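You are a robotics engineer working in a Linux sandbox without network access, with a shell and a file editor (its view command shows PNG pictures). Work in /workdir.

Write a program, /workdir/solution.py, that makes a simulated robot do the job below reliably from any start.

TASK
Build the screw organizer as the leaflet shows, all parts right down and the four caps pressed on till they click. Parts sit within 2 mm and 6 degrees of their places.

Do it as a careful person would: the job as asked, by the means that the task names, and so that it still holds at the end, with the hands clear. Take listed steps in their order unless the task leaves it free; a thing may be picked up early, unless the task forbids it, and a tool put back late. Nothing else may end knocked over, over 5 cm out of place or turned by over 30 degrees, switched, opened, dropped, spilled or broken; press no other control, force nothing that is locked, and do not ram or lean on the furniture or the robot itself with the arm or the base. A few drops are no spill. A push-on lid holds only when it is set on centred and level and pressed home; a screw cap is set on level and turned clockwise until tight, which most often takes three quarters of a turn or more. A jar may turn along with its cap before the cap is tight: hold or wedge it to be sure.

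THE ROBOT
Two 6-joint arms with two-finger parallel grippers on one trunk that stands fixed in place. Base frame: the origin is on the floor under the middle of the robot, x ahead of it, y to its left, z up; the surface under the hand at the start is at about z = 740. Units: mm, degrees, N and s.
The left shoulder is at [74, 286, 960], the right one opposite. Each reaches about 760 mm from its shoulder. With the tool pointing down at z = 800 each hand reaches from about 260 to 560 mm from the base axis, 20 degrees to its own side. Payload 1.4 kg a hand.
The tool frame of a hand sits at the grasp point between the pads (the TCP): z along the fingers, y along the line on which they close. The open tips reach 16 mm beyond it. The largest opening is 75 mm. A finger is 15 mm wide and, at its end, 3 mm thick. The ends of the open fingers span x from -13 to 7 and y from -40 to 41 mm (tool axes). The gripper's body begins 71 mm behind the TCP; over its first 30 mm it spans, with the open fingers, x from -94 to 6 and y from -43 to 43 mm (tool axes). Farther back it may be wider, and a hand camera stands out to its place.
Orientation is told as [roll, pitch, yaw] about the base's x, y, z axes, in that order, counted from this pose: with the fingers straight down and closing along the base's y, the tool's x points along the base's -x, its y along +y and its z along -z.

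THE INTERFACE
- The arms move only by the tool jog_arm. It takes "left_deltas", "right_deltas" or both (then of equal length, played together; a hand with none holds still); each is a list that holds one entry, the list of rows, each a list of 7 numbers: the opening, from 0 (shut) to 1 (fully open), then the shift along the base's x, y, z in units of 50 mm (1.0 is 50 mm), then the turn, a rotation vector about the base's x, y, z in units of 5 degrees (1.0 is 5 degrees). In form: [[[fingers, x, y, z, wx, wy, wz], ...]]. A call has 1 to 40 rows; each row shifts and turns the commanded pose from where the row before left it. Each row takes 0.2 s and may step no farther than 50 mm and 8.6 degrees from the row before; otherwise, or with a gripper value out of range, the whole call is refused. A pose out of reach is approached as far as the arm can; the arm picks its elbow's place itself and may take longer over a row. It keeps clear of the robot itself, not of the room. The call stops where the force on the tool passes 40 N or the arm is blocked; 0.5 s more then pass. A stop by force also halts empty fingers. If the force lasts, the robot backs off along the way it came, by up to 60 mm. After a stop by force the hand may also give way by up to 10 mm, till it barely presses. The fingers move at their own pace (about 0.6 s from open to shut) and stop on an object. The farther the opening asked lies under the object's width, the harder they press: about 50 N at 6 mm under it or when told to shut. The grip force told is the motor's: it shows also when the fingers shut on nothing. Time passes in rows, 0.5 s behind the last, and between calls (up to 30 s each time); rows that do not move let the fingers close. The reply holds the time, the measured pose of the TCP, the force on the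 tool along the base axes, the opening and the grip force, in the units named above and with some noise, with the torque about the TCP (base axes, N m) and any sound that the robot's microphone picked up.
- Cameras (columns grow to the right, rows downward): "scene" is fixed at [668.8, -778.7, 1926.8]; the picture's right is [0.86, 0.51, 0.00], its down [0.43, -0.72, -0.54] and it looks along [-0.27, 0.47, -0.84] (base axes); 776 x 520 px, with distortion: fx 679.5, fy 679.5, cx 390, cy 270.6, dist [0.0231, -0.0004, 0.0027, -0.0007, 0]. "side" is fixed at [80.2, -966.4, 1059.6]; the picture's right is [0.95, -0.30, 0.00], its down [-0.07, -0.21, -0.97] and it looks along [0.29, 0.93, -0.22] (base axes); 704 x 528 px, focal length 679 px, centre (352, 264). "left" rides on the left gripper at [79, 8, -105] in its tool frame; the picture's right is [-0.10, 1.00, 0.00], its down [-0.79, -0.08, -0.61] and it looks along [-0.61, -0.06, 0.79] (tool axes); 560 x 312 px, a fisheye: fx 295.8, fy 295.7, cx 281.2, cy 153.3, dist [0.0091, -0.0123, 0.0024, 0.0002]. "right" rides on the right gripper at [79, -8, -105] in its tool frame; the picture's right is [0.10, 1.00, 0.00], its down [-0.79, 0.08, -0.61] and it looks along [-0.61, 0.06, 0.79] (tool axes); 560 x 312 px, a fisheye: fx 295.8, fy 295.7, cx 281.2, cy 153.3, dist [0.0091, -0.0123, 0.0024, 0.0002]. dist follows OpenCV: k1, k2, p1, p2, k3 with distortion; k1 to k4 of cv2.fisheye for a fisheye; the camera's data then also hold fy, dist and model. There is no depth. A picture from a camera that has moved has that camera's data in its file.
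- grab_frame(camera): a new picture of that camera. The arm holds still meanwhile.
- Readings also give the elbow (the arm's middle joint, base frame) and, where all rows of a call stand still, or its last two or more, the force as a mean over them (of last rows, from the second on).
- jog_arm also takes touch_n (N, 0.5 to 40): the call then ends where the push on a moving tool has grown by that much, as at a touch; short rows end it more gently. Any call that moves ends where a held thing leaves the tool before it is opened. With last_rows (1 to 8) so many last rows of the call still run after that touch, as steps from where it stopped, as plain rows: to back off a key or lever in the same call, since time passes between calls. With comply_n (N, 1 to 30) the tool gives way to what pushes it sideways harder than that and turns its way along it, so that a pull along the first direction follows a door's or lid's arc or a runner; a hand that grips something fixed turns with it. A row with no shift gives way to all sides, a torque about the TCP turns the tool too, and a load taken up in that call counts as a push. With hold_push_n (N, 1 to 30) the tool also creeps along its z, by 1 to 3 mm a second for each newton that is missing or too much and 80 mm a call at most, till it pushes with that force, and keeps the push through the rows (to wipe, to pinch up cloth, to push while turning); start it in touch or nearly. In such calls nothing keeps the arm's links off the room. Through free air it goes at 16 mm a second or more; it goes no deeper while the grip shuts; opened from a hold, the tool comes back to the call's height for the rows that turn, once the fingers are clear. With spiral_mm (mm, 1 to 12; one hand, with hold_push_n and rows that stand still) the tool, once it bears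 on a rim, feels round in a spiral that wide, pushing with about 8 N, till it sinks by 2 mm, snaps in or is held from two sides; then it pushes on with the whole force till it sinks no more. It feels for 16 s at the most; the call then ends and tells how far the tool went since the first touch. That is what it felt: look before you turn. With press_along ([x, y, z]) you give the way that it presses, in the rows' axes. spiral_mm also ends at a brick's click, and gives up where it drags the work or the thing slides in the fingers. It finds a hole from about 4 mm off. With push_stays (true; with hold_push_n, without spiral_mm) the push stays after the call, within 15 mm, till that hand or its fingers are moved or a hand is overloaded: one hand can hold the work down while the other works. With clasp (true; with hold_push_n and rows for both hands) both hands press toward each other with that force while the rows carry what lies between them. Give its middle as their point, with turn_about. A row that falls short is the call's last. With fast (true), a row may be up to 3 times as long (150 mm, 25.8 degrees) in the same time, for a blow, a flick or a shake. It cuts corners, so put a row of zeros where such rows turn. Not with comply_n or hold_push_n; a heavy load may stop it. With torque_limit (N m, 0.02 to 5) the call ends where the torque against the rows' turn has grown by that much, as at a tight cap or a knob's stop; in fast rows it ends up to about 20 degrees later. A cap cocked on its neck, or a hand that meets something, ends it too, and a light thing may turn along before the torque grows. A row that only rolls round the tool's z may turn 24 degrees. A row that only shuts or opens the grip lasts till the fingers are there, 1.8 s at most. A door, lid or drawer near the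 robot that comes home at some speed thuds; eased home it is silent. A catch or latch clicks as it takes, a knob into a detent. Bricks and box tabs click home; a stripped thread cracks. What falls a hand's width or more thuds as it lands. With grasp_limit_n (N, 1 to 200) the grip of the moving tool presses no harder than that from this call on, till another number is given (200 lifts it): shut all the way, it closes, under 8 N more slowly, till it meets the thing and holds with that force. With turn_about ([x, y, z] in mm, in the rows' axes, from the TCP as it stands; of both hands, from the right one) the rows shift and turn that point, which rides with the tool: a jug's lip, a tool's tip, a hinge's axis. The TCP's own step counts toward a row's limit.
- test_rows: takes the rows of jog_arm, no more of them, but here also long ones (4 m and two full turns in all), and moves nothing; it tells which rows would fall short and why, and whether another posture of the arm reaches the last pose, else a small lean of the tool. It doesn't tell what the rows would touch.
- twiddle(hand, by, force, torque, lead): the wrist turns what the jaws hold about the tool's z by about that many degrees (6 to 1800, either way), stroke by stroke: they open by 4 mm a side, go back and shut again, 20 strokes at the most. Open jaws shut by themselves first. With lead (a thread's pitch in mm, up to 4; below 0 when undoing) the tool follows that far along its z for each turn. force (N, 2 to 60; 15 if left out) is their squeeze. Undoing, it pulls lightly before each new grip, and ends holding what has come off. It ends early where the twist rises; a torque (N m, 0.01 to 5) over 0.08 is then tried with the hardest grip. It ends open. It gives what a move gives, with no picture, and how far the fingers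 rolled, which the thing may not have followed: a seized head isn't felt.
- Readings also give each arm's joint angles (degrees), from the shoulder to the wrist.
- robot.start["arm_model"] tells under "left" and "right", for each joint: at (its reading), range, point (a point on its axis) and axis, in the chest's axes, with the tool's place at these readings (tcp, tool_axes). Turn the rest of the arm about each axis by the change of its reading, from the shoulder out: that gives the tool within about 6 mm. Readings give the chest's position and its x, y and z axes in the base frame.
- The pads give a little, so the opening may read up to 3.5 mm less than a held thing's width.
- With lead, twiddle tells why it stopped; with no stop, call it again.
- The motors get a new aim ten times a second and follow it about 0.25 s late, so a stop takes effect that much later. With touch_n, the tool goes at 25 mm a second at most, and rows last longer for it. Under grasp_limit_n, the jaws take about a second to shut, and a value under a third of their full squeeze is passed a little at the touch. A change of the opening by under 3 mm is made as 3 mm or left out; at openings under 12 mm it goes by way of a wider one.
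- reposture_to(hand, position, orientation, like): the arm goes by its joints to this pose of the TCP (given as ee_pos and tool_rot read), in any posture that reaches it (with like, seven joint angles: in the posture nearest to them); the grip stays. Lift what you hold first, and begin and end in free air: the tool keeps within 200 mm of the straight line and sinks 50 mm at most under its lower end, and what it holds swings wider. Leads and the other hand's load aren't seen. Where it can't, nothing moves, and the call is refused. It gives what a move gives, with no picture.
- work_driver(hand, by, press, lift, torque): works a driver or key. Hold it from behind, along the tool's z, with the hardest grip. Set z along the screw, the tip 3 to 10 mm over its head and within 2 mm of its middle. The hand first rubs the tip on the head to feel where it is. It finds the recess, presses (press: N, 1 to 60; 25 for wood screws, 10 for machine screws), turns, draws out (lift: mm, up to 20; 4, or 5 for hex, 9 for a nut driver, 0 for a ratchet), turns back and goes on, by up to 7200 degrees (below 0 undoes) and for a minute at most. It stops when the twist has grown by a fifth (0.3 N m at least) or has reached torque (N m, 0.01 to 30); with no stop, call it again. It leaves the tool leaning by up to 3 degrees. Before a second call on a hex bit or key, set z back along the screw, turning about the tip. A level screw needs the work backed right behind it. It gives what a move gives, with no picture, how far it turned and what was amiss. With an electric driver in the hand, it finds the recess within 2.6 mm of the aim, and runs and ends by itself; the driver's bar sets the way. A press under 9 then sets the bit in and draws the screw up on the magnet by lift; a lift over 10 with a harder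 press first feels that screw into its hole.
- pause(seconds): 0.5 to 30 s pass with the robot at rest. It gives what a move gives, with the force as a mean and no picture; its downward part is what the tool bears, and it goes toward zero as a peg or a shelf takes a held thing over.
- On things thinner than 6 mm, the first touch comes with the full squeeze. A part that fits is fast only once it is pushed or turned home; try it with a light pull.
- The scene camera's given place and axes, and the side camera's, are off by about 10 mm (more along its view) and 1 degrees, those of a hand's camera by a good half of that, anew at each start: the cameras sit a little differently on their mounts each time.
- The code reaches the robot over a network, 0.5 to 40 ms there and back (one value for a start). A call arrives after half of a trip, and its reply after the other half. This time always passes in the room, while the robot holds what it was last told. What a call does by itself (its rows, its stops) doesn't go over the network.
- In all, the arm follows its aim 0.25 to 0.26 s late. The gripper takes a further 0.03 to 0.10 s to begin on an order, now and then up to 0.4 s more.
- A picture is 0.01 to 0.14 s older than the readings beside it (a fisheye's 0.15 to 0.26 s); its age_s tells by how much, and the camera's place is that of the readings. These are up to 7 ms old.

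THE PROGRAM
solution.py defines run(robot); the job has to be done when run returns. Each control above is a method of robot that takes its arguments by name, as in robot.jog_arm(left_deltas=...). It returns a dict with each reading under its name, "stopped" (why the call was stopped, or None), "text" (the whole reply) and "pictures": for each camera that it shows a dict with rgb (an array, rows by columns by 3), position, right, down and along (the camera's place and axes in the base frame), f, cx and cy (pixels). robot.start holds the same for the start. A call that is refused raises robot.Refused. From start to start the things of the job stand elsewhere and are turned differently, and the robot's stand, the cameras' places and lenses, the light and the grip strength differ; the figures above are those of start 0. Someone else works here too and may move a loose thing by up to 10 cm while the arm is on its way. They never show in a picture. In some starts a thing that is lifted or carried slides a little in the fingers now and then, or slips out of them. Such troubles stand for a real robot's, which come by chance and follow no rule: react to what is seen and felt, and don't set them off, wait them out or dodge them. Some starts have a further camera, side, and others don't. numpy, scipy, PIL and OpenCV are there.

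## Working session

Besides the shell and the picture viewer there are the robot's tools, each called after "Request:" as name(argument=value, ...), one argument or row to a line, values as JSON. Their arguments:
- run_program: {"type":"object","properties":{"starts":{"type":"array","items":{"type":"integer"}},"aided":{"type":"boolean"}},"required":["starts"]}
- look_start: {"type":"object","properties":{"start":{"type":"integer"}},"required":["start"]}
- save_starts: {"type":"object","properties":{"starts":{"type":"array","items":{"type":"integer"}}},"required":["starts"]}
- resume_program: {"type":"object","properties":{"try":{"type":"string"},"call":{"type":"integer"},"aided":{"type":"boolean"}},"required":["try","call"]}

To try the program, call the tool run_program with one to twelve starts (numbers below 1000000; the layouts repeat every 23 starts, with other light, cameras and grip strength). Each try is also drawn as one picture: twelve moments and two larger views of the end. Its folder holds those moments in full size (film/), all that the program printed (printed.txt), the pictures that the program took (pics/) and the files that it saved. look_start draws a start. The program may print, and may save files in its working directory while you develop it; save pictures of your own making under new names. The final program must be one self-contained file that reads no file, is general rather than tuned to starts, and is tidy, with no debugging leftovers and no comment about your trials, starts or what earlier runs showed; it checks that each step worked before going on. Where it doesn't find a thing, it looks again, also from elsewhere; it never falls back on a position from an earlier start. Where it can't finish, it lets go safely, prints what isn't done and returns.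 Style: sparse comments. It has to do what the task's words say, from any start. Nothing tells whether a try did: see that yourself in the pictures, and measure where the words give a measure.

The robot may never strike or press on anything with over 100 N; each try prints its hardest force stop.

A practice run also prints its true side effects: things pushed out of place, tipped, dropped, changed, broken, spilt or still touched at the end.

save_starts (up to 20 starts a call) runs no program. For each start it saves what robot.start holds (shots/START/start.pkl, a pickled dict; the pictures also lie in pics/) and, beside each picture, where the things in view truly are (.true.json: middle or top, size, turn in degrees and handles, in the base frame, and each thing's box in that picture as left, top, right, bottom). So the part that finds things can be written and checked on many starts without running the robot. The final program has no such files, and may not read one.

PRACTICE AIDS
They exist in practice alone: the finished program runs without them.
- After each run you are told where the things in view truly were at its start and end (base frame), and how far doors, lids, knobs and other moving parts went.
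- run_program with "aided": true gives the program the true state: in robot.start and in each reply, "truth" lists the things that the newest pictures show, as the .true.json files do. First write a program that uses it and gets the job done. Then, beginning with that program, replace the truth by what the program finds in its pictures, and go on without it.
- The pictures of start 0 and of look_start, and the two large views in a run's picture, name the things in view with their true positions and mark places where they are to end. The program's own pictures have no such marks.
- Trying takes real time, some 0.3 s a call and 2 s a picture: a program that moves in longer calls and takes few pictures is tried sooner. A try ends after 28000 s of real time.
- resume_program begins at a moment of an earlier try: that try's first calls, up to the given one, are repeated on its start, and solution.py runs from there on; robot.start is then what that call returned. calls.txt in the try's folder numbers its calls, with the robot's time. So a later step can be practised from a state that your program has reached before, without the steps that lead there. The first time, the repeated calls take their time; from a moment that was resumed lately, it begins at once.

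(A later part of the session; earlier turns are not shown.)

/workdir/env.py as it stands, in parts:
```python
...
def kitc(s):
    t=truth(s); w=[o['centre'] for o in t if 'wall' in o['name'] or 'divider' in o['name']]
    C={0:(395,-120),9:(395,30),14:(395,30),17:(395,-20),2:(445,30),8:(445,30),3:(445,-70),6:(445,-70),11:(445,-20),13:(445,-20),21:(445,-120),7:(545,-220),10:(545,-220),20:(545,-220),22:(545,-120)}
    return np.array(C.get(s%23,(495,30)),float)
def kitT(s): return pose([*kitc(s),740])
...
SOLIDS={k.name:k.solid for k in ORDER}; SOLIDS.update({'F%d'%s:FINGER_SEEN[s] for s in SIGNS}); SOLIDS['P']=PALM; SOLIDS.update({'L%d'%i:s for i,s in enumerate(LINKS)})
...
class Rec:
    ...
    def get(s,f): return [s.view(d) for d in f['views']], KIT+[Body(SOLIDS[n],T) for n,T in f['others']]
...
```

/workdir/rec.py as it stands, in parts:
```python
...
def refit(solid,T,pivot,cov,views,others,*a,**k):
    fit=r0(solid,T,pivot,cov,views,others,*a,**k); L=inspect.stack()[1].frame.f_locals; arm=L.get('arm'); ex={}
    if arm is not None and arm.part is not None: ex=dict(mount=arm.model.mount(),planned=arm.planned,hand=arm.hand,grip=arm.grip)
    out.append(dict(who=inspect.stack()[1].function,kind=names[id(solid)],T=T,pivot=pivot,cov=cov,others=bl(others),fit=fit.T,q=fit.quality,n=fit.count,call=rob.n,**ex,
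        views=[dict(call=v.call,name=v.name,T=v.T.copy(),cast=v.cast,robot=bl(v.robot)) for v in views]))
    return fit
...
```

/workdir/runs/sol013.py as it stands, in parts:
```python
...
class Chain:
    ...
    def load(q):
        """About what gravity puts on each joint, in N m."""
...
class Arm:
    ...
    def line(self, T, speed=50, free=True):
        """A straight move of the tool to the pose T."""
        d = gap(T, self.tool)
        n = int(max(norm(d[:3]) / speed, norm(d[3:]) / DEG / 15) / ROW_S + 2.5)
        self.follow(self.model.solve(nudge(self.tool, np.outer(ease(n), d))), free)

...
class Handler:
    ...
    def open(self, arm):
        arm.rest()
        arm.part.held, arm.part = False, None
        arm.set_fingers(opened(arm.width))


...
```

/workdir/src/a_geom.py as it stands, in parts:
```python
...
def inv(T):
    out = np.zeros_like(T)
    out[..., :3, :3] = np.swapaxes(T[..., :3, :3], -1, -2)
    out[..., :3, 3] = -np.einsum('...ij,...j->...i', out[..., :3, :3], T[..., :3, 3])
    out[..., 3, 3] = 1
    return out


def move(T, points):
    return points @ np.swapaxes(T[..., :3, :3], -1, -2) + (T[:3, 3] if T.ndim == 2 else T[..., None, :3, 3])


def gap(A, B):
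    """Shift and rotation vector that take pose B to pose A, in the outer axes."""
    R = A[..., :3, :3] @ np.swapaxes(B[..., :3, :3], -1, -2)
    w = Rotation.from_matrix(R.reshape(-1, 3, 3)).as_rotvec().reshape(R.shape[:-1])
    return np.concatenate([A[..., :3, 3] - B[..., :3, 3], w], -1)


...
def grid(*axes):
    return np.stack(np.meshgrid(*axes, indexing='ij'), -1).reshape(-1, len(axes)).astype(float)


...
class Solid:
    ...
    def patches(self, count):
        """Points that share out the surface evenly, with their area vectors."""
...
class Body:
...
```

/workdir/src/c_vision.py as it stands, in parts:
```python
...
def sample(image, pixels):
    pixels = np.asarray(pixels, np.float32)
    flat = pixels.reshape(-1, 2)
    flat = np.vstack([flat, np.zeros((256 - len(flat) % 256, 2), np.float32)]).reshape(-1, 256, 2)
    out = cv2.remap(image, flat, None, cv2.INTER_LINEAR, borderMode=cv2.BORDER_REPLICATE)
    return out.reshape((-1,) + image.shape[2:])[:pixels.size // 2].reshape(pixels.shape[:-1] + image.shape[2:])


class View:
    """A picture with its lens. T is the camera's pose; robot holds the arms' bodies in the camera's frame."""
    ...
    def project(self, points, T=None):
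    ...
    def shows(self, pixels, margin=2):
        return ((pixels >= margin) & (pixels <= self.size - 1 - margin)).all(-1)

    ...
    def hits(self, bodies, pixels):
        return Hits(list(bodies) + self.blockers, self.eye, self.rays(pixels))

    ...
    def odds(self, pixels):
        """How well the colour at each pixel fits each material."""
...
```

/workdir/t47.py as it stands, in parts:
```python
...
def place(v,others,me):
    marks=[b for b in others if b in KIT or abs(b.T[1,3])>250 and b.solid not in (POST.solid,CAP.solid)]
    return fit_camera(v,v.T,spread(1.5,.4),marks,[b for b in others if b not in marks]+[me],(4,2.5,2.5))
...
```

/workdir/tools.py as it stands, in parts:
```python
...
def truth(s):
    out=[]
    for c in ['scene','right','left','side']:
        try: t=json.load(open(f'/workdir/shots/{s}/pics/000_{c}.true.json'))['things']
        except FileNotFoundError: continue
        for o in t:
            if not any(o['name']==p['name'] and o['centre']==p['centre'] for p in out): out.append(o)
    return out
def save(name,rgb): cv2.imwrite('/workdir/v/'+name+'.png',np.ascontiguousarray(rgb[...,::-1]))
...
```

```bash
cd /workdir && cat t26.py; echo ------; cat t29.py; echo ------; cat t30.py; echo -----; cat t41.py; echo ----; cat tools.py dev/survey.py; ls runs
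```

```text
from env import *
import env
def survey(folder,verbose=False):
    R=Replay(folder); scene=Scene(R); scene.find_kit(); views=[]
    while R.n<len(R.calls):
        n,k,r=R.calls[R.n]
        if n=='jog_arm':
            R.n+=1; a=scene.arms['right_deltas' in k]; rd=a.chain.solve(read_pose(r,a.hand))
            rows=np.array(list(k.values())[0][0]); T=a.chain.tool(a.aim); path=[]
            for row in rows: T=nudge(T,row[1:]*np.repeat([50,5*DEG],3)); path.append(a.chain.solve(T))
            a.hist=getattr(a,'hist',[])+[(np.array(path),rd,a.read)]
            a.aim=path[-1]; a.take(rd,np.array(path)[1:]+rd-path[-1])
        else:
            c=k['camera']; v,=scene.shoot({'left':scene.arms[0],'right':scene.arms[1]}.get(c,c)); views.append(v)
    return scene,views
if __name__=='__main__':
  L=[]
  for f in sorted(glob.glob('runs/007*')):
    if len(Replay(f).calls)<10: continue
    t=time.time(); scene,views=survey(f)
    print(f,' '.join('%.2f'%v.fit.quality for v in views[2:]),'%.1fs'%(time.time()-t))
    for a in scene.arms:
        for path,rd,r0 in a.hist:
            way=np.sign(path[-1]-path[max(0,len(path)-6)]); ok=abs(path[-1]-r0)>5*DEG
            L.append(np.where(ok,[np.sign(path[-1]-r0),(path[-1]-rd-np.sign(path[-1]-r0)*a._band(rd))/DEG,a.chain.load(rd)],np.nan))
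  L=np.array(L)
  for j in range(6):
    for w in (-1,1):
        i=L[:,0,j]==w; A=np.c_[np.ones(i.sum()),L[i,2,j]]; c=np.linalg.lstsq(A,L[i,1,j],rcond=None)[0]
        print(j+1,w,i.sum(),'mean %.2f sd %.2f'%(L[i,1,j].mean(),L[i,1,j].std()),'lin',c,'sd %.2f'%(L[i,1,j]-A@c).std())
------
from t26 import *
res={}
for f in sys.argv[2:] or [f for f in sorted(glob.glob('runs/00[78]*'))]:
    if len(Replay(f).calls)<10: continue
    s=int(f.split('start')[1]); VERB[0]=sys.argv[1]=='v'
    scene,views=survey(f); t=time.time()
    search(scene,views,[p for p in scene.parts if p.T is None],Mover(scene).room()); t=time.time()-t
    out=[]
    for o in truth(s%23):
        if o['name'] not in('corner post','post cap'): continue
        c=np.array(o['centre'])-[*kitc(s),740]; kind=POST if o['name']=='corner post' else CAP
        P=[p for p in scene.parts if p.kind is kind and p.T is not None]
        d=[move(p.T,kind.solid.centre)-c for p in P]
        if not d or min(norm(np.array(d)))>12: out.append('MISSING'+str(c)); continue
        k=np.argmin(norm(np.array(d))); T=P[k].T
        dy=(np.arctan2(T[1,0],T[0,0])/DEG-o['yaw']+180)%360-180
        out.append('%.1f/%d%s(%.0f)'%(norm(d[k]),np.arccos(np.clip(T[2,2],-1,1))/DEG-o['tilt'],'/%d'%dy if kind is POST and o['tilt']==0 else '',P[k].certain))
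    print(s,'%.0fs'%t,' '.join(out),flush=True)
    pickle.dump(([p.T for p in scene.parts],[(a.model.x,a.model.P,a.model.kit) for a in scene.arms]),open(f'/workdir/v/found{s%23}.pkl','wb'))
------
from t26 import *
VERB[0]=False
rows=[]
for s,c in [a.split(':') for a in sys.argv[1:]]:
    scene,views=survey(glob.glob(f'runs/00[78]_start{s}')[-1]); c=np.array(eval(c),float)
    Ts=pickle.load(open(f'v/found{s}.pkl','rb'))[0]
    for p,T in zip(scene.parts,Ts): p.T=T
    near=[p for p in scene.parts if p.T is not None and norm(p.T[:3,3]-c)<25]
    row=[]
    for v in seeing(views,CAP,pose(c),6):
        u=v.project(c[None])[0]; r=int(48*v.f[0]/norm(v.eye-c)); k=130/r
        M=np.array([[k,0,130-k*u[0]],[0,k,130-k*u[1]]]); im=cv2.warpAffine(np.clip(v.smooth*1.3,0,255).astype(np.uint8),M,(260,260),flags=cv2.INTER_CUBIC)
        if near:
            o=Outline(v,near,scene.bodies(*near),v.eye,2,1); w=o.match(np.zeros(6),.8)[1]
            for p,ww in zip(o.pixels@M[:,:2].T+M[:,2],w): cv2.circle(im,tuple(np.round(p).astype(int)),1,(0,255,0) if ww>.5 else (255,0,255),-1)
        row.append(im)
    rows.append(np.hstack(row+[np.zeros_like(im)]*(6-len(row))))
save('a',np.vstack(rows))
-----
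from t38 import *
for s in (map(int,sys.argv[1:]) if sys.argv[1:] else range(23)):
    sc=world(s); mv=Mover(sc); pl=Planner(sc,mv); t0=time.time(); VERB[0]=len(sys.argv)==2; out=''
    for kind in ORDER:
        sites=list(kind.sites); out+=' |'
        while True:
            parts=[p for p in sc.parts if p.kind is kind and p.site is None]
            if not parts: break
            part,site=pl.jobs(kind,parts,sites)[0]
            try:
                holds,T=pl.holds(part,site); out+=' '+''.join(h.arm.hand[0] for h in holds)
            except Trouble as e: out+=' X%s'%part.T[:2,3].round()
            part.T=part.site=site; sites=[x for x in sites if x is not site]
    print(s,out,'%.0fs'%(time.time()-t0),flush=True)
----
import pickle, json, numpy as np, cv2
def load(s): return pickle.load(open(f'/workdir/shots/{s}/start.pkl','rb'))
def truth(s):
    out=[]
    for c in ['scene','right','left','side']:
        try: t=json.load(open(f'/workdir/shots/{s}/pics/000_{c}.true.json'))['things']
        except FileNotFoundError: continue
        for o in t:
            if not any(o['name']==p['name'] and o['centre']==p['centre'] for p in out): out.append(o)
    return out
def save(name,rgb): cv2.imwrite('/workdir/v/'+name+'.png',np.ascontiguousarray(rgb[...,::-1]))
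def zoom(rgb,x0,y0,x1,y1,k): return cv2.resize(rgb[y0:y1,x0:x1],None,fx=k,fy=k,interpolation=cv2.INTER_CUBIC)
def plot(name,panels,cols=3,w=330,h=220):
    "panels: (title,[(x,y,style),...]); style 0 dots, 1 line"
    rows=(len(panels)+cols-1)//cols; im=np.full((rows*h,cols*w,3),255,np.uint8); C=[(200,0,0),(0,0,220),(0,150,0),(200,120,0),(150,0,150),(0,150,150)]
    for k,(title,series) in enumerate(panels):
        ox,oy=k%cols*w,k//cols*h; xs=np.concatenate([np.asarray(s[0],float) for s in series]); ys=np.concatenate([np.asarray(s[1],float) for s in series])
        x0,x1,y0,y1=xs.min(),xs.max()+1e-9,ys.min(),ys.max()+1e-9
        f=lambda x,y:(int(ox+38+(x-x0)/(x1-x0)*(w-48)),int(oy+h-20-(y-y0)/(y1-y0)*(h-40)))
        def ticks(a,b):
            s=10**np.floor(np.log10((b-a)/3+1e-12)); s*=[m for m in (1,2,5,10) if (b-a)/(s*m)<7][0]; return np.arange(np.ceil(a/s)*s,b,s)
        for t in ticks(x0,x1): cv2.line(im,f(t,y0),f(t,y1),(225,)*3); cv2.putText(im,'%g'%round(t,3),(f(t,y0)[0]-8,oy+h-6),0,.33,(0,0,0))
        for t in ticks(y0,y1): cv2.line(im,f(x0,t),f(x1,t),(225,)*3); cv2.putText(im,'%g'%round(t,3),(ox+2,f(x0,t)[1]+3),0,.33,(0,0,0))
        cv2.putText(im,title,(ox+40,oy+13),0,.42,(0,0,0))
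        for j,(x,y,st) in enumerate(series):
            P=[f(a,b) for a,b in zip(x,y)]
            if st: cv2.polylines(im,[np.array(P)],False,C[j%6],1,cv2.LINE_AA)
            else:
                for p in P: cv2.circle(im,p,2,C[j%6],-1)
    save(name,im)
def run(robot):
    robot=Logged(robot); out=[]
    try:
        scene=Scene(robot); mover=Mover(scene); looker=Looker(scene,mover)
        scene.find_kit()
        for arm in scene.arms: mover.park(arm)
        looker.find_missing()
        print('found',sum(p.T is not None for p in scene.parts),sum(p.certain for p in scene.parts),robot.t)
        pickle.dump(([p.T for p in scene.parts],[(a.model.x,a.model.P,a.model.kit) for a in scene.arms]),open('found.pkl','wb'))
        arm=scene.arms[1]; arm.asked=30
        for x,y,tilt in ((0,-30,15),(-70,-100,0)):
            T=pose([x,y,130])@turn(Y,180-tilt); q=arm.model.solve(T)
            if arm.chain.room(q)<5: continue
            mover.go(arm,q)
            keys=np.array([[0,0,50.],[20,0,50],[-20,0,50]])
            for d in ((0,0,0),(0,0,-20),(0,0,-4),(0,0,-3),(.6,0,0),(0,.6,0),(-.6,0,0),(0,0,4),(0,0,-4)):
                T=pose(d)@T
                if norm(np.array(d))>1: arm.line(T,25)
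                errs=[]
                for k in range(5):
                    errs.append((move(arm.tool,keys)-move(T,keys))[0])
                    if arm.trim(T,keys,.25,1)<.25 : errs.append((move(arm.tool,keys)-move(T,keys))[0]); break
                note(d,*errs)
    finally: robot.dump()
003_start6
004_start0
005_start14
005_start32
005_start9
006_start12
006_start21
006_start3
006_start9
007_start1
007_start10
007_start13
007_start15
007_start17
007_start2
007_start20
007_start21
007_start22
007_start3
007_start6
007_start7
008_start0
008_start15
008_start16
008_start19
008_start4
008_start6
009_start18
009_start19
009_start4
009_start5
010_start4
011_start4
012_start0
012_start9
013_start0
013_start13
013_start14
013_start15
013_start21
013_start8
sol013.py
```

```bash
cd /workdir && ls runs/013_*/fits.pkl; cat > t49.py <<'E'
from t47 import *
for run in sys.argv[1:]:
  R=Rec(run); print(run)
  for f in R.fits:
    if f['who']!='sight': continue
    views,others=R.get(f); me=Body(SOLIDS[f['kind']],f['T'])
    cq=place(views[0],others,me)
    fit=refit(me.solid,f['T'],f['T'],f['cov'],views,others,2)
    v=views[0]; P=move(f['T'],me.solid.patches(200)[0]); u=v.project(P); ok=v.shows(u); h=v.hits([me]+others,u); ok&=h.body==0
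    pres=(v.odds(u[ok])[:,me.solid.adds[0].material]>0.15).mean()
    print('  ',f['call'],f['kind'].ljust(14),'cam %.2f old %.2f n %d new %.2f n %d pres %.2f'%(cq.quality,f['q'],f['n'],fit.quality,fit.count,pres),gap(fit.T,f['T'])/U)
E
python t49.py 013_start0 013_start8 013_start21
```

```text
runs/013_start0/fits.pkl
runs/013_start13/fits.pkl
runs/013_start14/fits.pkl
runs/013_start21/fits.pkl
runs/013_start8/fits.pkl
013_start0
   27 corner post    cam 0.79 old 0.78 n 248 new 0.83 n 99 pres 0.83 [-0.37 -0.2   0.79 -0.18  0.15  0.58]
   29 corner post    cam 0.77 old 0.74 n 308 new 0.82 n 131 pres 0.85 [ 0.1   0.31 -0.34  1.38  0.46 -0.34]
   71 corner post    cam 0.75 old 0.81 n 177 new 0.76 n 30 pres 0.94 [-0.12  0.08  0.41  0.03 -0.11  0.21]
   73 corner post    cam 0.73 old 0.72 n 249 new 0.81 n 71 pres 0.90 [-0.2   0.33 -0.66  0.75 -0.53  0.63]
   133 corner post    cam 0.84 old 0.80 n 136 new 0.83 n 73 pres 0.85 [ 0.04 -1.53  0.33 -0.57  0.32  1.16]
   135 corner post    cam 0.73 old 0.73 n 102 new 0.81 n 83 pres 0.88 [ 0.09  1.   -0.24  1.51  0.55 -0.59]
   177 corner post    cam 0.80 old 0.08 n 187 new 0.14 n 117 pres 0.00 [-6.48  0.79 -0.67 -1.04 -1.35  0.46]
   205 corner post    cam 0.10 old 0.13 n 56 new 0.00 n 0 pres 0.00 [ 0.22 -3.91  0.54  0.45 -0.31 -3.  ]
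   214 corner post    cam 0.71 old 0.67 n 38 new 0.00 n 0 pres 0.79 [-0.11  1.67  1.6   0.39  0.54 -0.53]
   216 corner post    cam 0.58 old 0.04 n 71 new 0.10 n 12 pres 0.46 [ 0.73  1.22 -0.79  0.15  0.06 -1.95]
   223 corner post    cam 0.12 old 0.00 n 0 new 0.00 n 0 pres nan [ 0.  0. -0.  0.  0. -0.]
   225 corner post    cam 0.64 old 0.76 n 251 new 0.75 n 57 pres 0.88 [ 0.74  0.82 -0.76  0.34  0.43  0.21]
   300 long divider   cam 0.79 old 0.45 n 196 new 0.72 n 125 pres 0.75 [-0.01  0.5  -0.34 -0.24  0.21 -0.21]
   302 long divider   cam 0.77 old 0.44 n 216 new 0.73 n 136 pres 0.75 [-0.08 -0.29  0.19 -0.    0.35 -0.  ]
   309 long divider   cam 0.73 old 0.59 n 146 new 0.75 n 121 pres 0.79 [ 0.12  0.31 -0.42 -0.3   0.34 -0.25]
   311 long divider   cam 0.68 old 0.43 n 206 new 0.72 n 136 pres 0.77 [-0.79 -0.05  0.19 -0.18  2.69 -0.09]
   318 long divider   cam 0.75 old 0.54 n 197 new 0.75 n 144 pres 0.85 [-0.47  0.97 -0.11 -0.11  0.75 -0.03]
   320 long divider   cam 0.72 old 0.46 n 233 new 0.71 n 169 pres 0.70 [ 0.02 -0.08 -0.03 -0.22  0.58 -0.02]
   623 long divider   cam 0.80 old 0.50 n 183 new 0.77 n 137 pres 0.79 [-0.13  0.55 -0.42 -0.34  0.72 -0.03]
   625 long divider   cam 0.77 old 0.49 n 218 new 0.77 n 151 pres 0.76 [-0.15 -0.29  0.15 -0.09  0.67 -0.13]
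   659 cross divider  cam 0.82 old 0.36 n 115 new 0.67 n 102 pres 0.56 [ 0.03  0.27 -0.04 -0.1   0.12  0.13]
   665 cross divider  cam 0.81 old 0.46 n 103 new 0.72 n 87 pres 0.71 [ 0.01  0.07 -0.01 -0.16  0.01 -0.13]
   667 cross divider  cam 0.81 old 0.42 n 135 new 0.71 n 108 pres 0.67 [ 0.18  0.09 -0.05 -0.17 -0.26  0.19]
   674 cross divider  cam 0.83 old 0.30 n 146 new 0.70 n 144 pres 0.55 [ 0.27 -0.23 -0.38 -0.52  0.6  -0.12]
   680 cross divider  cam 0.82 old 0.54 n 121 new 0.73 n 118 pres 0.77 [-0.31  0.2   0.05 -0.06  0.36  0.01]
   682 cross divider  cam 0.81 old 0.51 n 147 new 0.72 n 138 pres 0.69 [ 0.11 -0.29  0.15 -0.57  0.22  0.26]
   739 cross divider  cam 0.85 old 0.45 n 126 new 0.75 n 122 pres 0.62 [ 0.15  0.3  -0.02 -0.04  0.17  0.17]
   745 cross divider  cam 0.84 old 0.23 n 101 new 0.71 n 82 pres 0.58 [ 0.29  0.33  0.05 -0.14  0.46  0.02]
   755 cross divider  cam 0.83 old 0.40 n 186 new 0.76 n 172 pres 0.63 [ 0.28 -0.42 -0.46  0.42  0.34 -0.14]
   761 cross divider  cam 0.82 old 0.42 n 145 new 0.77 n 150 pres 0.69 [-0.16  0.14 -0.09  0.25  0.51  0.19]
   769 cross divider  cam 0.85 old 0.37 n 95 new 0.73 n 86 pres 0.65 [-0.05  0.77 -0.1   0.1   0.5   0.18]
013_start8
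   22 corner post    cam 0.79 old 0.60 n 191 new 0.81 n 129 pres 0.91 [-0.18  0.07  0.65 -0.18  0.11 -0.49]
   24 corner post    cam 0.77 old 0.52 n 242 new 0.79 n 168 pres 0.95 [ 0.   -0.18  0.12 -0.57 -0.39  0.11]
   80 corner post    cam 0.84 old 0.71 n 114 new 0.33 n 3 pres 0.78 [-0.35 -0.38 -0.21  0.1   0.34  0.12]
   82 corner post    cam 0.80 old 0.60 n 104 new 0.00 n 0 pres 0.79 [-0.15 -0.37 -0.19  0.12 -1.08  0.59]
   145 corner post    cam 0.71 old 0.76 n 228 new 0.82 n 81 pres 0.95 [-0.67 -0.79  0.45 -0.28  0.08 -0.75]
   147 corner post    cam 0.74 old 0.67 n 280 new 0.78 n 119 pres 0.92 [-0.2  -0.44 -0.72  2.13 -0.79  0.69]
   191 corner post    cam 0.75 old 0.69 n 200 new 0.84 n 140 pres 0.98 [-0.26  0.05  0.17 -0.04 -0.37  0.22]
   193 corner post    cam 0.76 old 0.59 n 181 new 0.85 n 117 pres 0.95 [-0.25  0.21 -0.1  -0.12  0.21  0.21]
   249 long divider   cam 0.68 old 0.62 n 216 new 0.63 n 170 pres 0.55 [-0.49 -0.55 -0.39  0.27  0.77 -0.11]
   251 long divider   cam 0.68 old 0.57 n 257 new 0.66 n 159 pres 0.31 [-0.43  0.01  0.03 -0.87  0.27 -0.13]
   310 long divider   cam 0.76 old 0.61 n 240 new 0.60 n 193 pres 0.45 [-0.38 -0.46 -0.63  0.21  0.48 -0.15]
   312 long divider   cam 0.75 old 0.58 n 269 new 0.67 n 171 pres 0.33 [-0.39 -0.41 -0.52 -1.74  0.27  0.03]
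   458 cross divider  cam 0.79 old 0.61 n 190 new 0.65 n 165 pres 0.53 [-0.03  1.02 -0.52 -0.41 -0.36  0.07]
   460 cross divider  cam 0.79 old 0.58 n 229 new 0.64 n 190 pres 0.39 [-0.26  0.81  0.35 -0.8  -0.    0.05]
   553 cross divider  cam 0.81 old 0.58 n 245 new 0.70 n 156 pres 0.48 [-0.12  0.53 -0.44  0.02 -0.3   0.02]
   555 cross divider  cam 0.81 old 0.62 n 167 new 0.67 n 127 pres 0.52 [ 1.87  0.45 -0.12 -0.3   3.07  0.09]
   571 cross divider  cam 0.80 old 0.56 n 172 new 0.67 n 155 pres 0.40 [-0.08  0.32 -0.63  0.38 -0.68 -0.11]
   573 cross divider  cam 0.82 old 0.42 n 143 new 0.66 n 162 pres 0.19 [ 0.3  -0.09  0.23 -0.36 -0.15 -0.31]
   580 cross divider  cam 0.80 old 0.58 n 168 new 0.67 n 159 pres 0.50 [-0.33  0.21 -0.47 -0.05 -0.19 -0.26]
   582 cross divider  cam 0.81 old 0.34 n 149 new 0.62 n 159 pres 0.25 [-0.17  0.41  0.36 -0.69  0.2  -0.1 ]
   589 cross divider  cam 0.80 old 0.61 n 153 new 0.70 n 148 pres 0.52 [-0.03  0.13 -0.28 -0.11 -0.14 -0.1 ]
   591 cross divider  cam 0.81 old 0.32 n 157 new 0.64 n 148 pres 0.24 [ 0.12  0.02 -0.09  0.28 -0.23 -0.13]
   601 cross divider  cam 0.81 old 0.59 n 162 new 0.67 n 150 pres 0.44 [-0.    0.4  -0.1   0.1  -0.22 -0.09]
   603 cross divider  cam 0.81 old 0.37 n 169 new 0.66 n 155 pres 0.19 [-0.03 -0.16  0.02  0.41 -0.2  -0.06]
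   614 cross divider  cam 0.81 old 0.55 n 164 new 0.69 n 148 pres 0.51 [-0.11  0.11 -0.12  0.17  0.36 -0.  ]
   616 cross divider  cam 0.80 old 0.23 n 159 new 0.64 n 151 pres 0.31 [ 0.13 -0.27 -0.22  0.04 -0.31  0.04]
   624 cross divider  cam 0.82 old 0.58 n 175 new 0.69 n 133 pres 0.47 [ 0.22 -0.28 -0.38  0.1  -0.4   0.01]
   626 cross divider  cam 0.79 old 0.52 n 171 new 0.65 n 172 pres 0.30 [-0.1   0.95  2.04 -0.94  0.72 -0.09]
   674 long wall      cam 0.67 old 0.71 n 108 new 0.67 n 79 pres 1.00 [ 0.12  0.01 -0.29 -0.12 -0.04  0.26]
   676 long wall      cam 0.75 old 0.69 n 123 new 0.76 n 94 pres 0.94 [ 0.17  0.07  0.49  0.03 -0.61 -0.11]
   1187 long wall      cam 0.80 old 0.67 n 121 new 0.77 n 107 pres 0.99 [-0.62  0.25 -0.07 -0.24 -0.82 -0.23]
   1189 long wall      cam 0.71 old 0.59 n 137 new 0.69 n 126 pres 0.91 [-0.    0.07 -0.1   0.69 -0.07  0.29]
   1274 short wall     cam 0.82 old 0.72 n 146 new 0.79 n 132 pres 0.96 [ 0.11 -0.06 -0.12 -0.18 -0.54 -0.07]
   1277 short wall     cam 0.70 old 0.70 n 138 new 0.75 n 126 pres 0.91 [ 0.08  1.04 -1.03  0.84 -0.76  0.01]
   1279 short wall     cam 0.71 old 0.55 n 129 new 0.73 n 127 pres 0.99 [-0.35 -0.07 -0.36  0.31  0.38  0.21]
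013_start21
   33 corner post    cam 0.66 old 0.00 n 0 new 0.00 n 0 pres nan [ 0.  0.  0.  0. -0.  0.]
   35 corner post    cam 0.76 old 0.64 n 192 new 0.76 n 40 pres 0.90 [ 0.35  0.39  0.11 -0.77 -0.73 -0.51]
   91 corner post    cam 0.70 old 0.64 n 158 new 0.77 n 65 pres 0.63 [-0.08  0.58  0.33 -0.25  0.    0.82]
   93 corner post    cam 0.74 old 0.66 n 190 new 0.79 n 66 pres 0.78 [ 0.06 -0.25 -0.41 -0.45 -0.15 -0.29]
   144 corner post    cam 0.77 old 0.00 n 190 new 0.00 n 94 pres 0.00 [ 0.03 -0.    0.    0.    0.   -0.  ]
   190 corner post    cam 0.78 old 0.81 n 72 new 0.64 n 13 pres 0.96 [-0.59 -0.08  0.62  0.4   0.22  0.94]
   192 corner post    cam 0.76 old 0.60 n 114 new 0.77 n 56 pres 0.92 [ 0.42  0.17 -0.49  0.79 -0.4  -0.38]
   249 corner post    cam 0.63 old 0.73 n 122 new 0.00 n 0 pres 0.77 [ 0.02 -0.47  0.47  0.16 -0.32 -0.21]
   251 corner post    cam 0.83 old 0.64 n 192 new 0.68 n 18 pres 0.85 [ 0.08  0.73 -1.27 -0.02  0.44  1.13]
   331 long divider   cam 0.71 old 0.53 n 180 new 0.75 n 126 pres 0.78 [-0.02  0.68 -0.08 -0.16  0.15 -0.23]
   333 long divider   cam 0.69 old 0.46 n 207 new 0.73 n 139 pres 0.68 [-0.08  0.38 -0.15 -0.47  0.41  0.11]
   383 long divider   cam 0.77 old 0.49 n 175 new 0.75 n 129 pres 0.72 [ 0.02  0.84 -0.17 -0.38  0.31 -0.12]
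   385 long divider   cam 0.77 old 0.47 n 223 new 0.72 n 145 pres 0.65 [-0.06 -0.08  0.16 -0.1   0.33 -0.09]
   446 cross divider  cam 0.80 old 0.48 n 116 new 0.72 n 102 pres 0.79 [-0.11  0.45  0.05 -0.31  0.18  0.06]
   448 cross divider  cam 0.80 old 0.47 n 144 new 0.70 n 126 pres 0.74 [-0.06  0.07 -0.12 -0.02  0.01  0.08]
   519 cross divider  cam 0.84 old 0.34 n 86 new 0.68 n 90 pres 0.58 [ 0.    0.3  -0.03 -0.    0.03  0.17]
   529 cross divider  cam 0.84 old 0.37 n 117 new 0.72 n 107 pres 0.61 [-0.16  0.26 -0.05 -0.09  0.48  0.16]
   535 cross divider  cam 0.83 old 0.30 n 99 new 0.69 n 84 pres 0.61 [ 0.19  0.33 -0.04 -0.07  0.35  0.02]
   541 cross divider  cam 0.82 old 0.26 n 137 new 0.71 n 132 pres 0.59 [ 0.06 -0.6  -0.38 -0.52  0.65 -0.11]
   547 cross divider  cam 0.83 old 0.28 n 107 new 0.66 n 92 pres 0.59 [ 0.16  0.52 -0.06 -0.01  0.59  0.36]
   553 cross divider  cam 0.83 old 0.29 n 107 new 0.68 n 92 pres 0.64 [ 0.02  0.55 -0.04 -0.04  0.35  0.24]
   563 cross divider  cam 0.83 old 0.27 n 139 new 0.69 n 133 pres 0.59 [ 0.03 -0.04 -0.15 -0.5   0.51 -0.19]
   569 cross divider  cam 0.83 old 0.40 n 121 new 0.71 n 108 pres 0.67 [ 0.04  0.33 -0.04 -0.13  0.33  0.16]
   579 cross divider  cam 0.84 old 0.35 n 117 new 0.69 n 108 pres 0.59 [ 0.14  0.41  0.02 -0.16  0.56  0.11]
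   589 cross divider  cam 0.83 old 0.29 n 143 new 0.72 n 129 pres 0.59 [ 0.02  0.27  0.22 -0.35  0.71  0.09]
   595 cross divider  cam 0.83 old 0.22 n 128 new 0.72 n 118 pres 0.58 [ 0.18  0.66  0.   -0.49  0.47  0.03]
   605 cross divider  cam 0.81 old 0.40 n 135 new 0.71 n 134 pres 0.60 [ 0.    0.22  0.09 -0.3   0.64 -0.01]/workdir/t49.py:10: RuntimeWarning: Mean of empty slice.
  pres=(v.odds(u[ok])[:,me.solid.adds[0].material]>0.15).mean()
numpy/_core/_methods.py:144: RuntimeWarning: invalid value encountered in scalar divide
  ret = ret.dtype.type(ret / rcount)
```

```bash
cd /workdir && cat > t50.py <<'E'
from env import *
for run,call in (('013_start0',177),('013_start21',144)):
    R=Rec(run); s=int(run.split('start')[1]); f=[f for f in R.fits if f['call']==call][0]
    print(run,'expected',f['T'][:3,3],'truth at start',[np.array(o['centre'])-[*kitc(s),740] for o in truth(s) if o['name']=='corner post'])
    L=open('runs/%s/dev.txt'%run).read().split('\n'); k=[i for i,l in enumerate(L) if 'not where' in l][0]
    print('\n'.join(l[:170] for l in L[k-4:k+28] if 'cam ' not in l))
E
python t50.py
```

```text
013_start0 expected [-131.01  344.45   35.29] truth at start [array([-126.,  271.,   35.]), array([-131.,  344.,   35.]), array([138., 222.,  35.]), array([186., 309.,  35.])]
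costs corner post [[1.1]] [(np.int64(0), np.int64(0))]
holds corner post 0.9 [('left', [0.0, 0.0, 29.0], [0.0, 0.0, -1.0])]
  sight [-1.8   2.86 -0.25  0.16  0.12 -4.66] q 0.08 n 187
TROUBLE the corner post is not where it was
inspect corner post [-116.14  346.09   65.28] q 0.17 n 22 lead 1
inspect corner post [-125.1   364.84   82.06] q 0.08 n 123 lead 9
inspect corner post [-131.8   396.26   92.92] q 0.13 n 378 lead 7
inspect corner post [-132.6   443.63   70.  ] q 0.04 n 401 lead 3
sweep left [-30.34  53.16  51.76  73.43 -33.77  72.65] err [-0.06 -0.06  0.41  0.17 -0.14 -0.08] q 0.66 n 927 True
sweep left [-57.89  68.82  38.42  63.25 -47.15 106.33] err [-0.1   0.11  0.03 -0.18  0.01 -0.01] q 0.72 n 1595 True
sweep left [-69.51  42.42  74.92  66.76 -40.84  83.15] err [ 0.11  0.48  0.2   0.24 -0.39 -0.15] q 0.72 n 1852 True
sweep right [ 7.11 31.72 94.83 73.13 -5.28 18.99] err [-0.    0.07  0.05  0.05  0.01 -0.15] q 0.71 n 1916 True
sweep right [ 38.67  27.41 100.26  76.92  -0.91  24.03] err [ 0.11  0.39 -0.4  -0.07 -0.11 -0.11] q 0.66 n 1439 True
sweep right [-35.68  37.68  85.43  81.12  -4.41  40.72] err [-0.32 -0.2   0.15 -0.28 -0.1  -0.22] q 0.72 n 1141 True
corner post [186. 306.  30.] v [37.9] q 0.68 n 268 lead 30
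=== step 3 call 203 t 316.9 real 691 cpu 51
costs corner post [[2.1]] [(np.int64(0), np.int64(0))]
holds corner post 2.3 [('left', [0.0, 0.0, 20.0], [0.0, 0.5, -0.87])]
  sight [ 1.7  -5.55  0.86  0.52 -0.37 -4.67] q 0.13 n 56
TROUBLE the corner post is not where it was
013_start21 expected [-158.91 -146.85   35.45] truth at start [array([-54., 402.,  44.]), array([-159., -147.,   35.]), array([171., 245.,  35.]), array([166., 320.,  35.])]
costs corner post [[0.8, 0.8], [8.0, 1.1]] [(np.int64(0), np.int64(0)), (np.int64(1), np.int64(1))]
holds corner post 0.7 [('right', [0.0, 0.0, 20.0], [0.0, 0.26, -0.97])]
  sight [-0.  0.  0. -0. -0. -0.] q 0.00 n 190
TROUBLE the corner post is not where it was
inspect corner post [-167.48 -121.58   55.59] q 0.00 n 0 lead 1
inspect corner post [-176.96 -107.83   67.38] q 0.02 n 70 lead 0
inspect corner post [-179.19  -93.57   41.61] q 0.00 n 246 lead 4
inspect corner post [-163.43 -103.98   35.97] q 0.02 n 443 lead 37
inspect cap [ -51.81 -210.29   20.62] q 0.45 n 101 lead 33
inspect cap [ -53.09 -207.14   22.53] q 0.43 n 322 lead 90
inspect cap [ -53.15 -207.09   22.73] q 0.46 n 637 lead 181
inspect cap [ -53.28 -207.06   22.83] q 0.49 n 658 lead 186
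sweep left [-11.06  32.56  95.21  66.11  12.48 -31.81] err [ 0.22  0.42 -0.56  0.38 -0.04  0.5 ] q 0.65 n 1452 True
sweep left [-27.78  42.65  68.8   51.69  -3.64 -48.5 ] err [-0.16 -0.17 -0.47  0.14 -0.09 -0.12] q 0.71 n 1009 True
sweep left [-29.46  46.42  76.95  78.69  26.47 -43.08] err [ 0.09 -0.2   0.36 -0.17 -0.27 -0.1 ] q 0.61 n 1182 True
sweep right [  7.54   9.26 152.25  -4.93  42.92 -98.65] err [-0.09 -0.3   0.35 -0.19  0.23  0.24] q 0.64 n 1188 True
sweep right [  21.74   33.75  123.04    5.3    59.45 -102.26] err [-0.18 -0.26 -0.03 -0.31 -0.31 -0.59] q 0.65 n 1062 True
```

```bash
cd /workdir && cat > t51.py <<'E'
from env import *
ims=[]
for s in (0,7,15,19):
    st=load(s); v=View(st['pictures']['scene']); v.T=inv(kitT(s))@v.T
    xs,ys=np.arange(-300,450,2),np.arange(-600,600,2)
    im=sample(v.smooth,v.project(grid(xs,ys,[0]))).reshape(len(xs),len(ys),3); im=np.clip(im*1.2,0,255).astype(np.uint8)[::-1,::-1].copy()
    f=lambda x,y:(int((600-y)/2),int((450-x)/2))
    for x in range(-200,401,100): cv2.line(im,f(x,-600),f(x,-570),(255,0,0))
    cv2.rectangle(im,f(-200,-430),f(175,440),(0,0,255)); cv2.rectangle(im,f(175,270),f(300,440),(0,255,0)); cv2.rectangle(im,f(175,-270),f(300,-430),(0,255,0))
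    ims.append(im)
save('a',np.vstack([np.hstack(ims[:2]),np.hstack(ims[2:])]))
E
python t51.py
```

```text
(no output)
```

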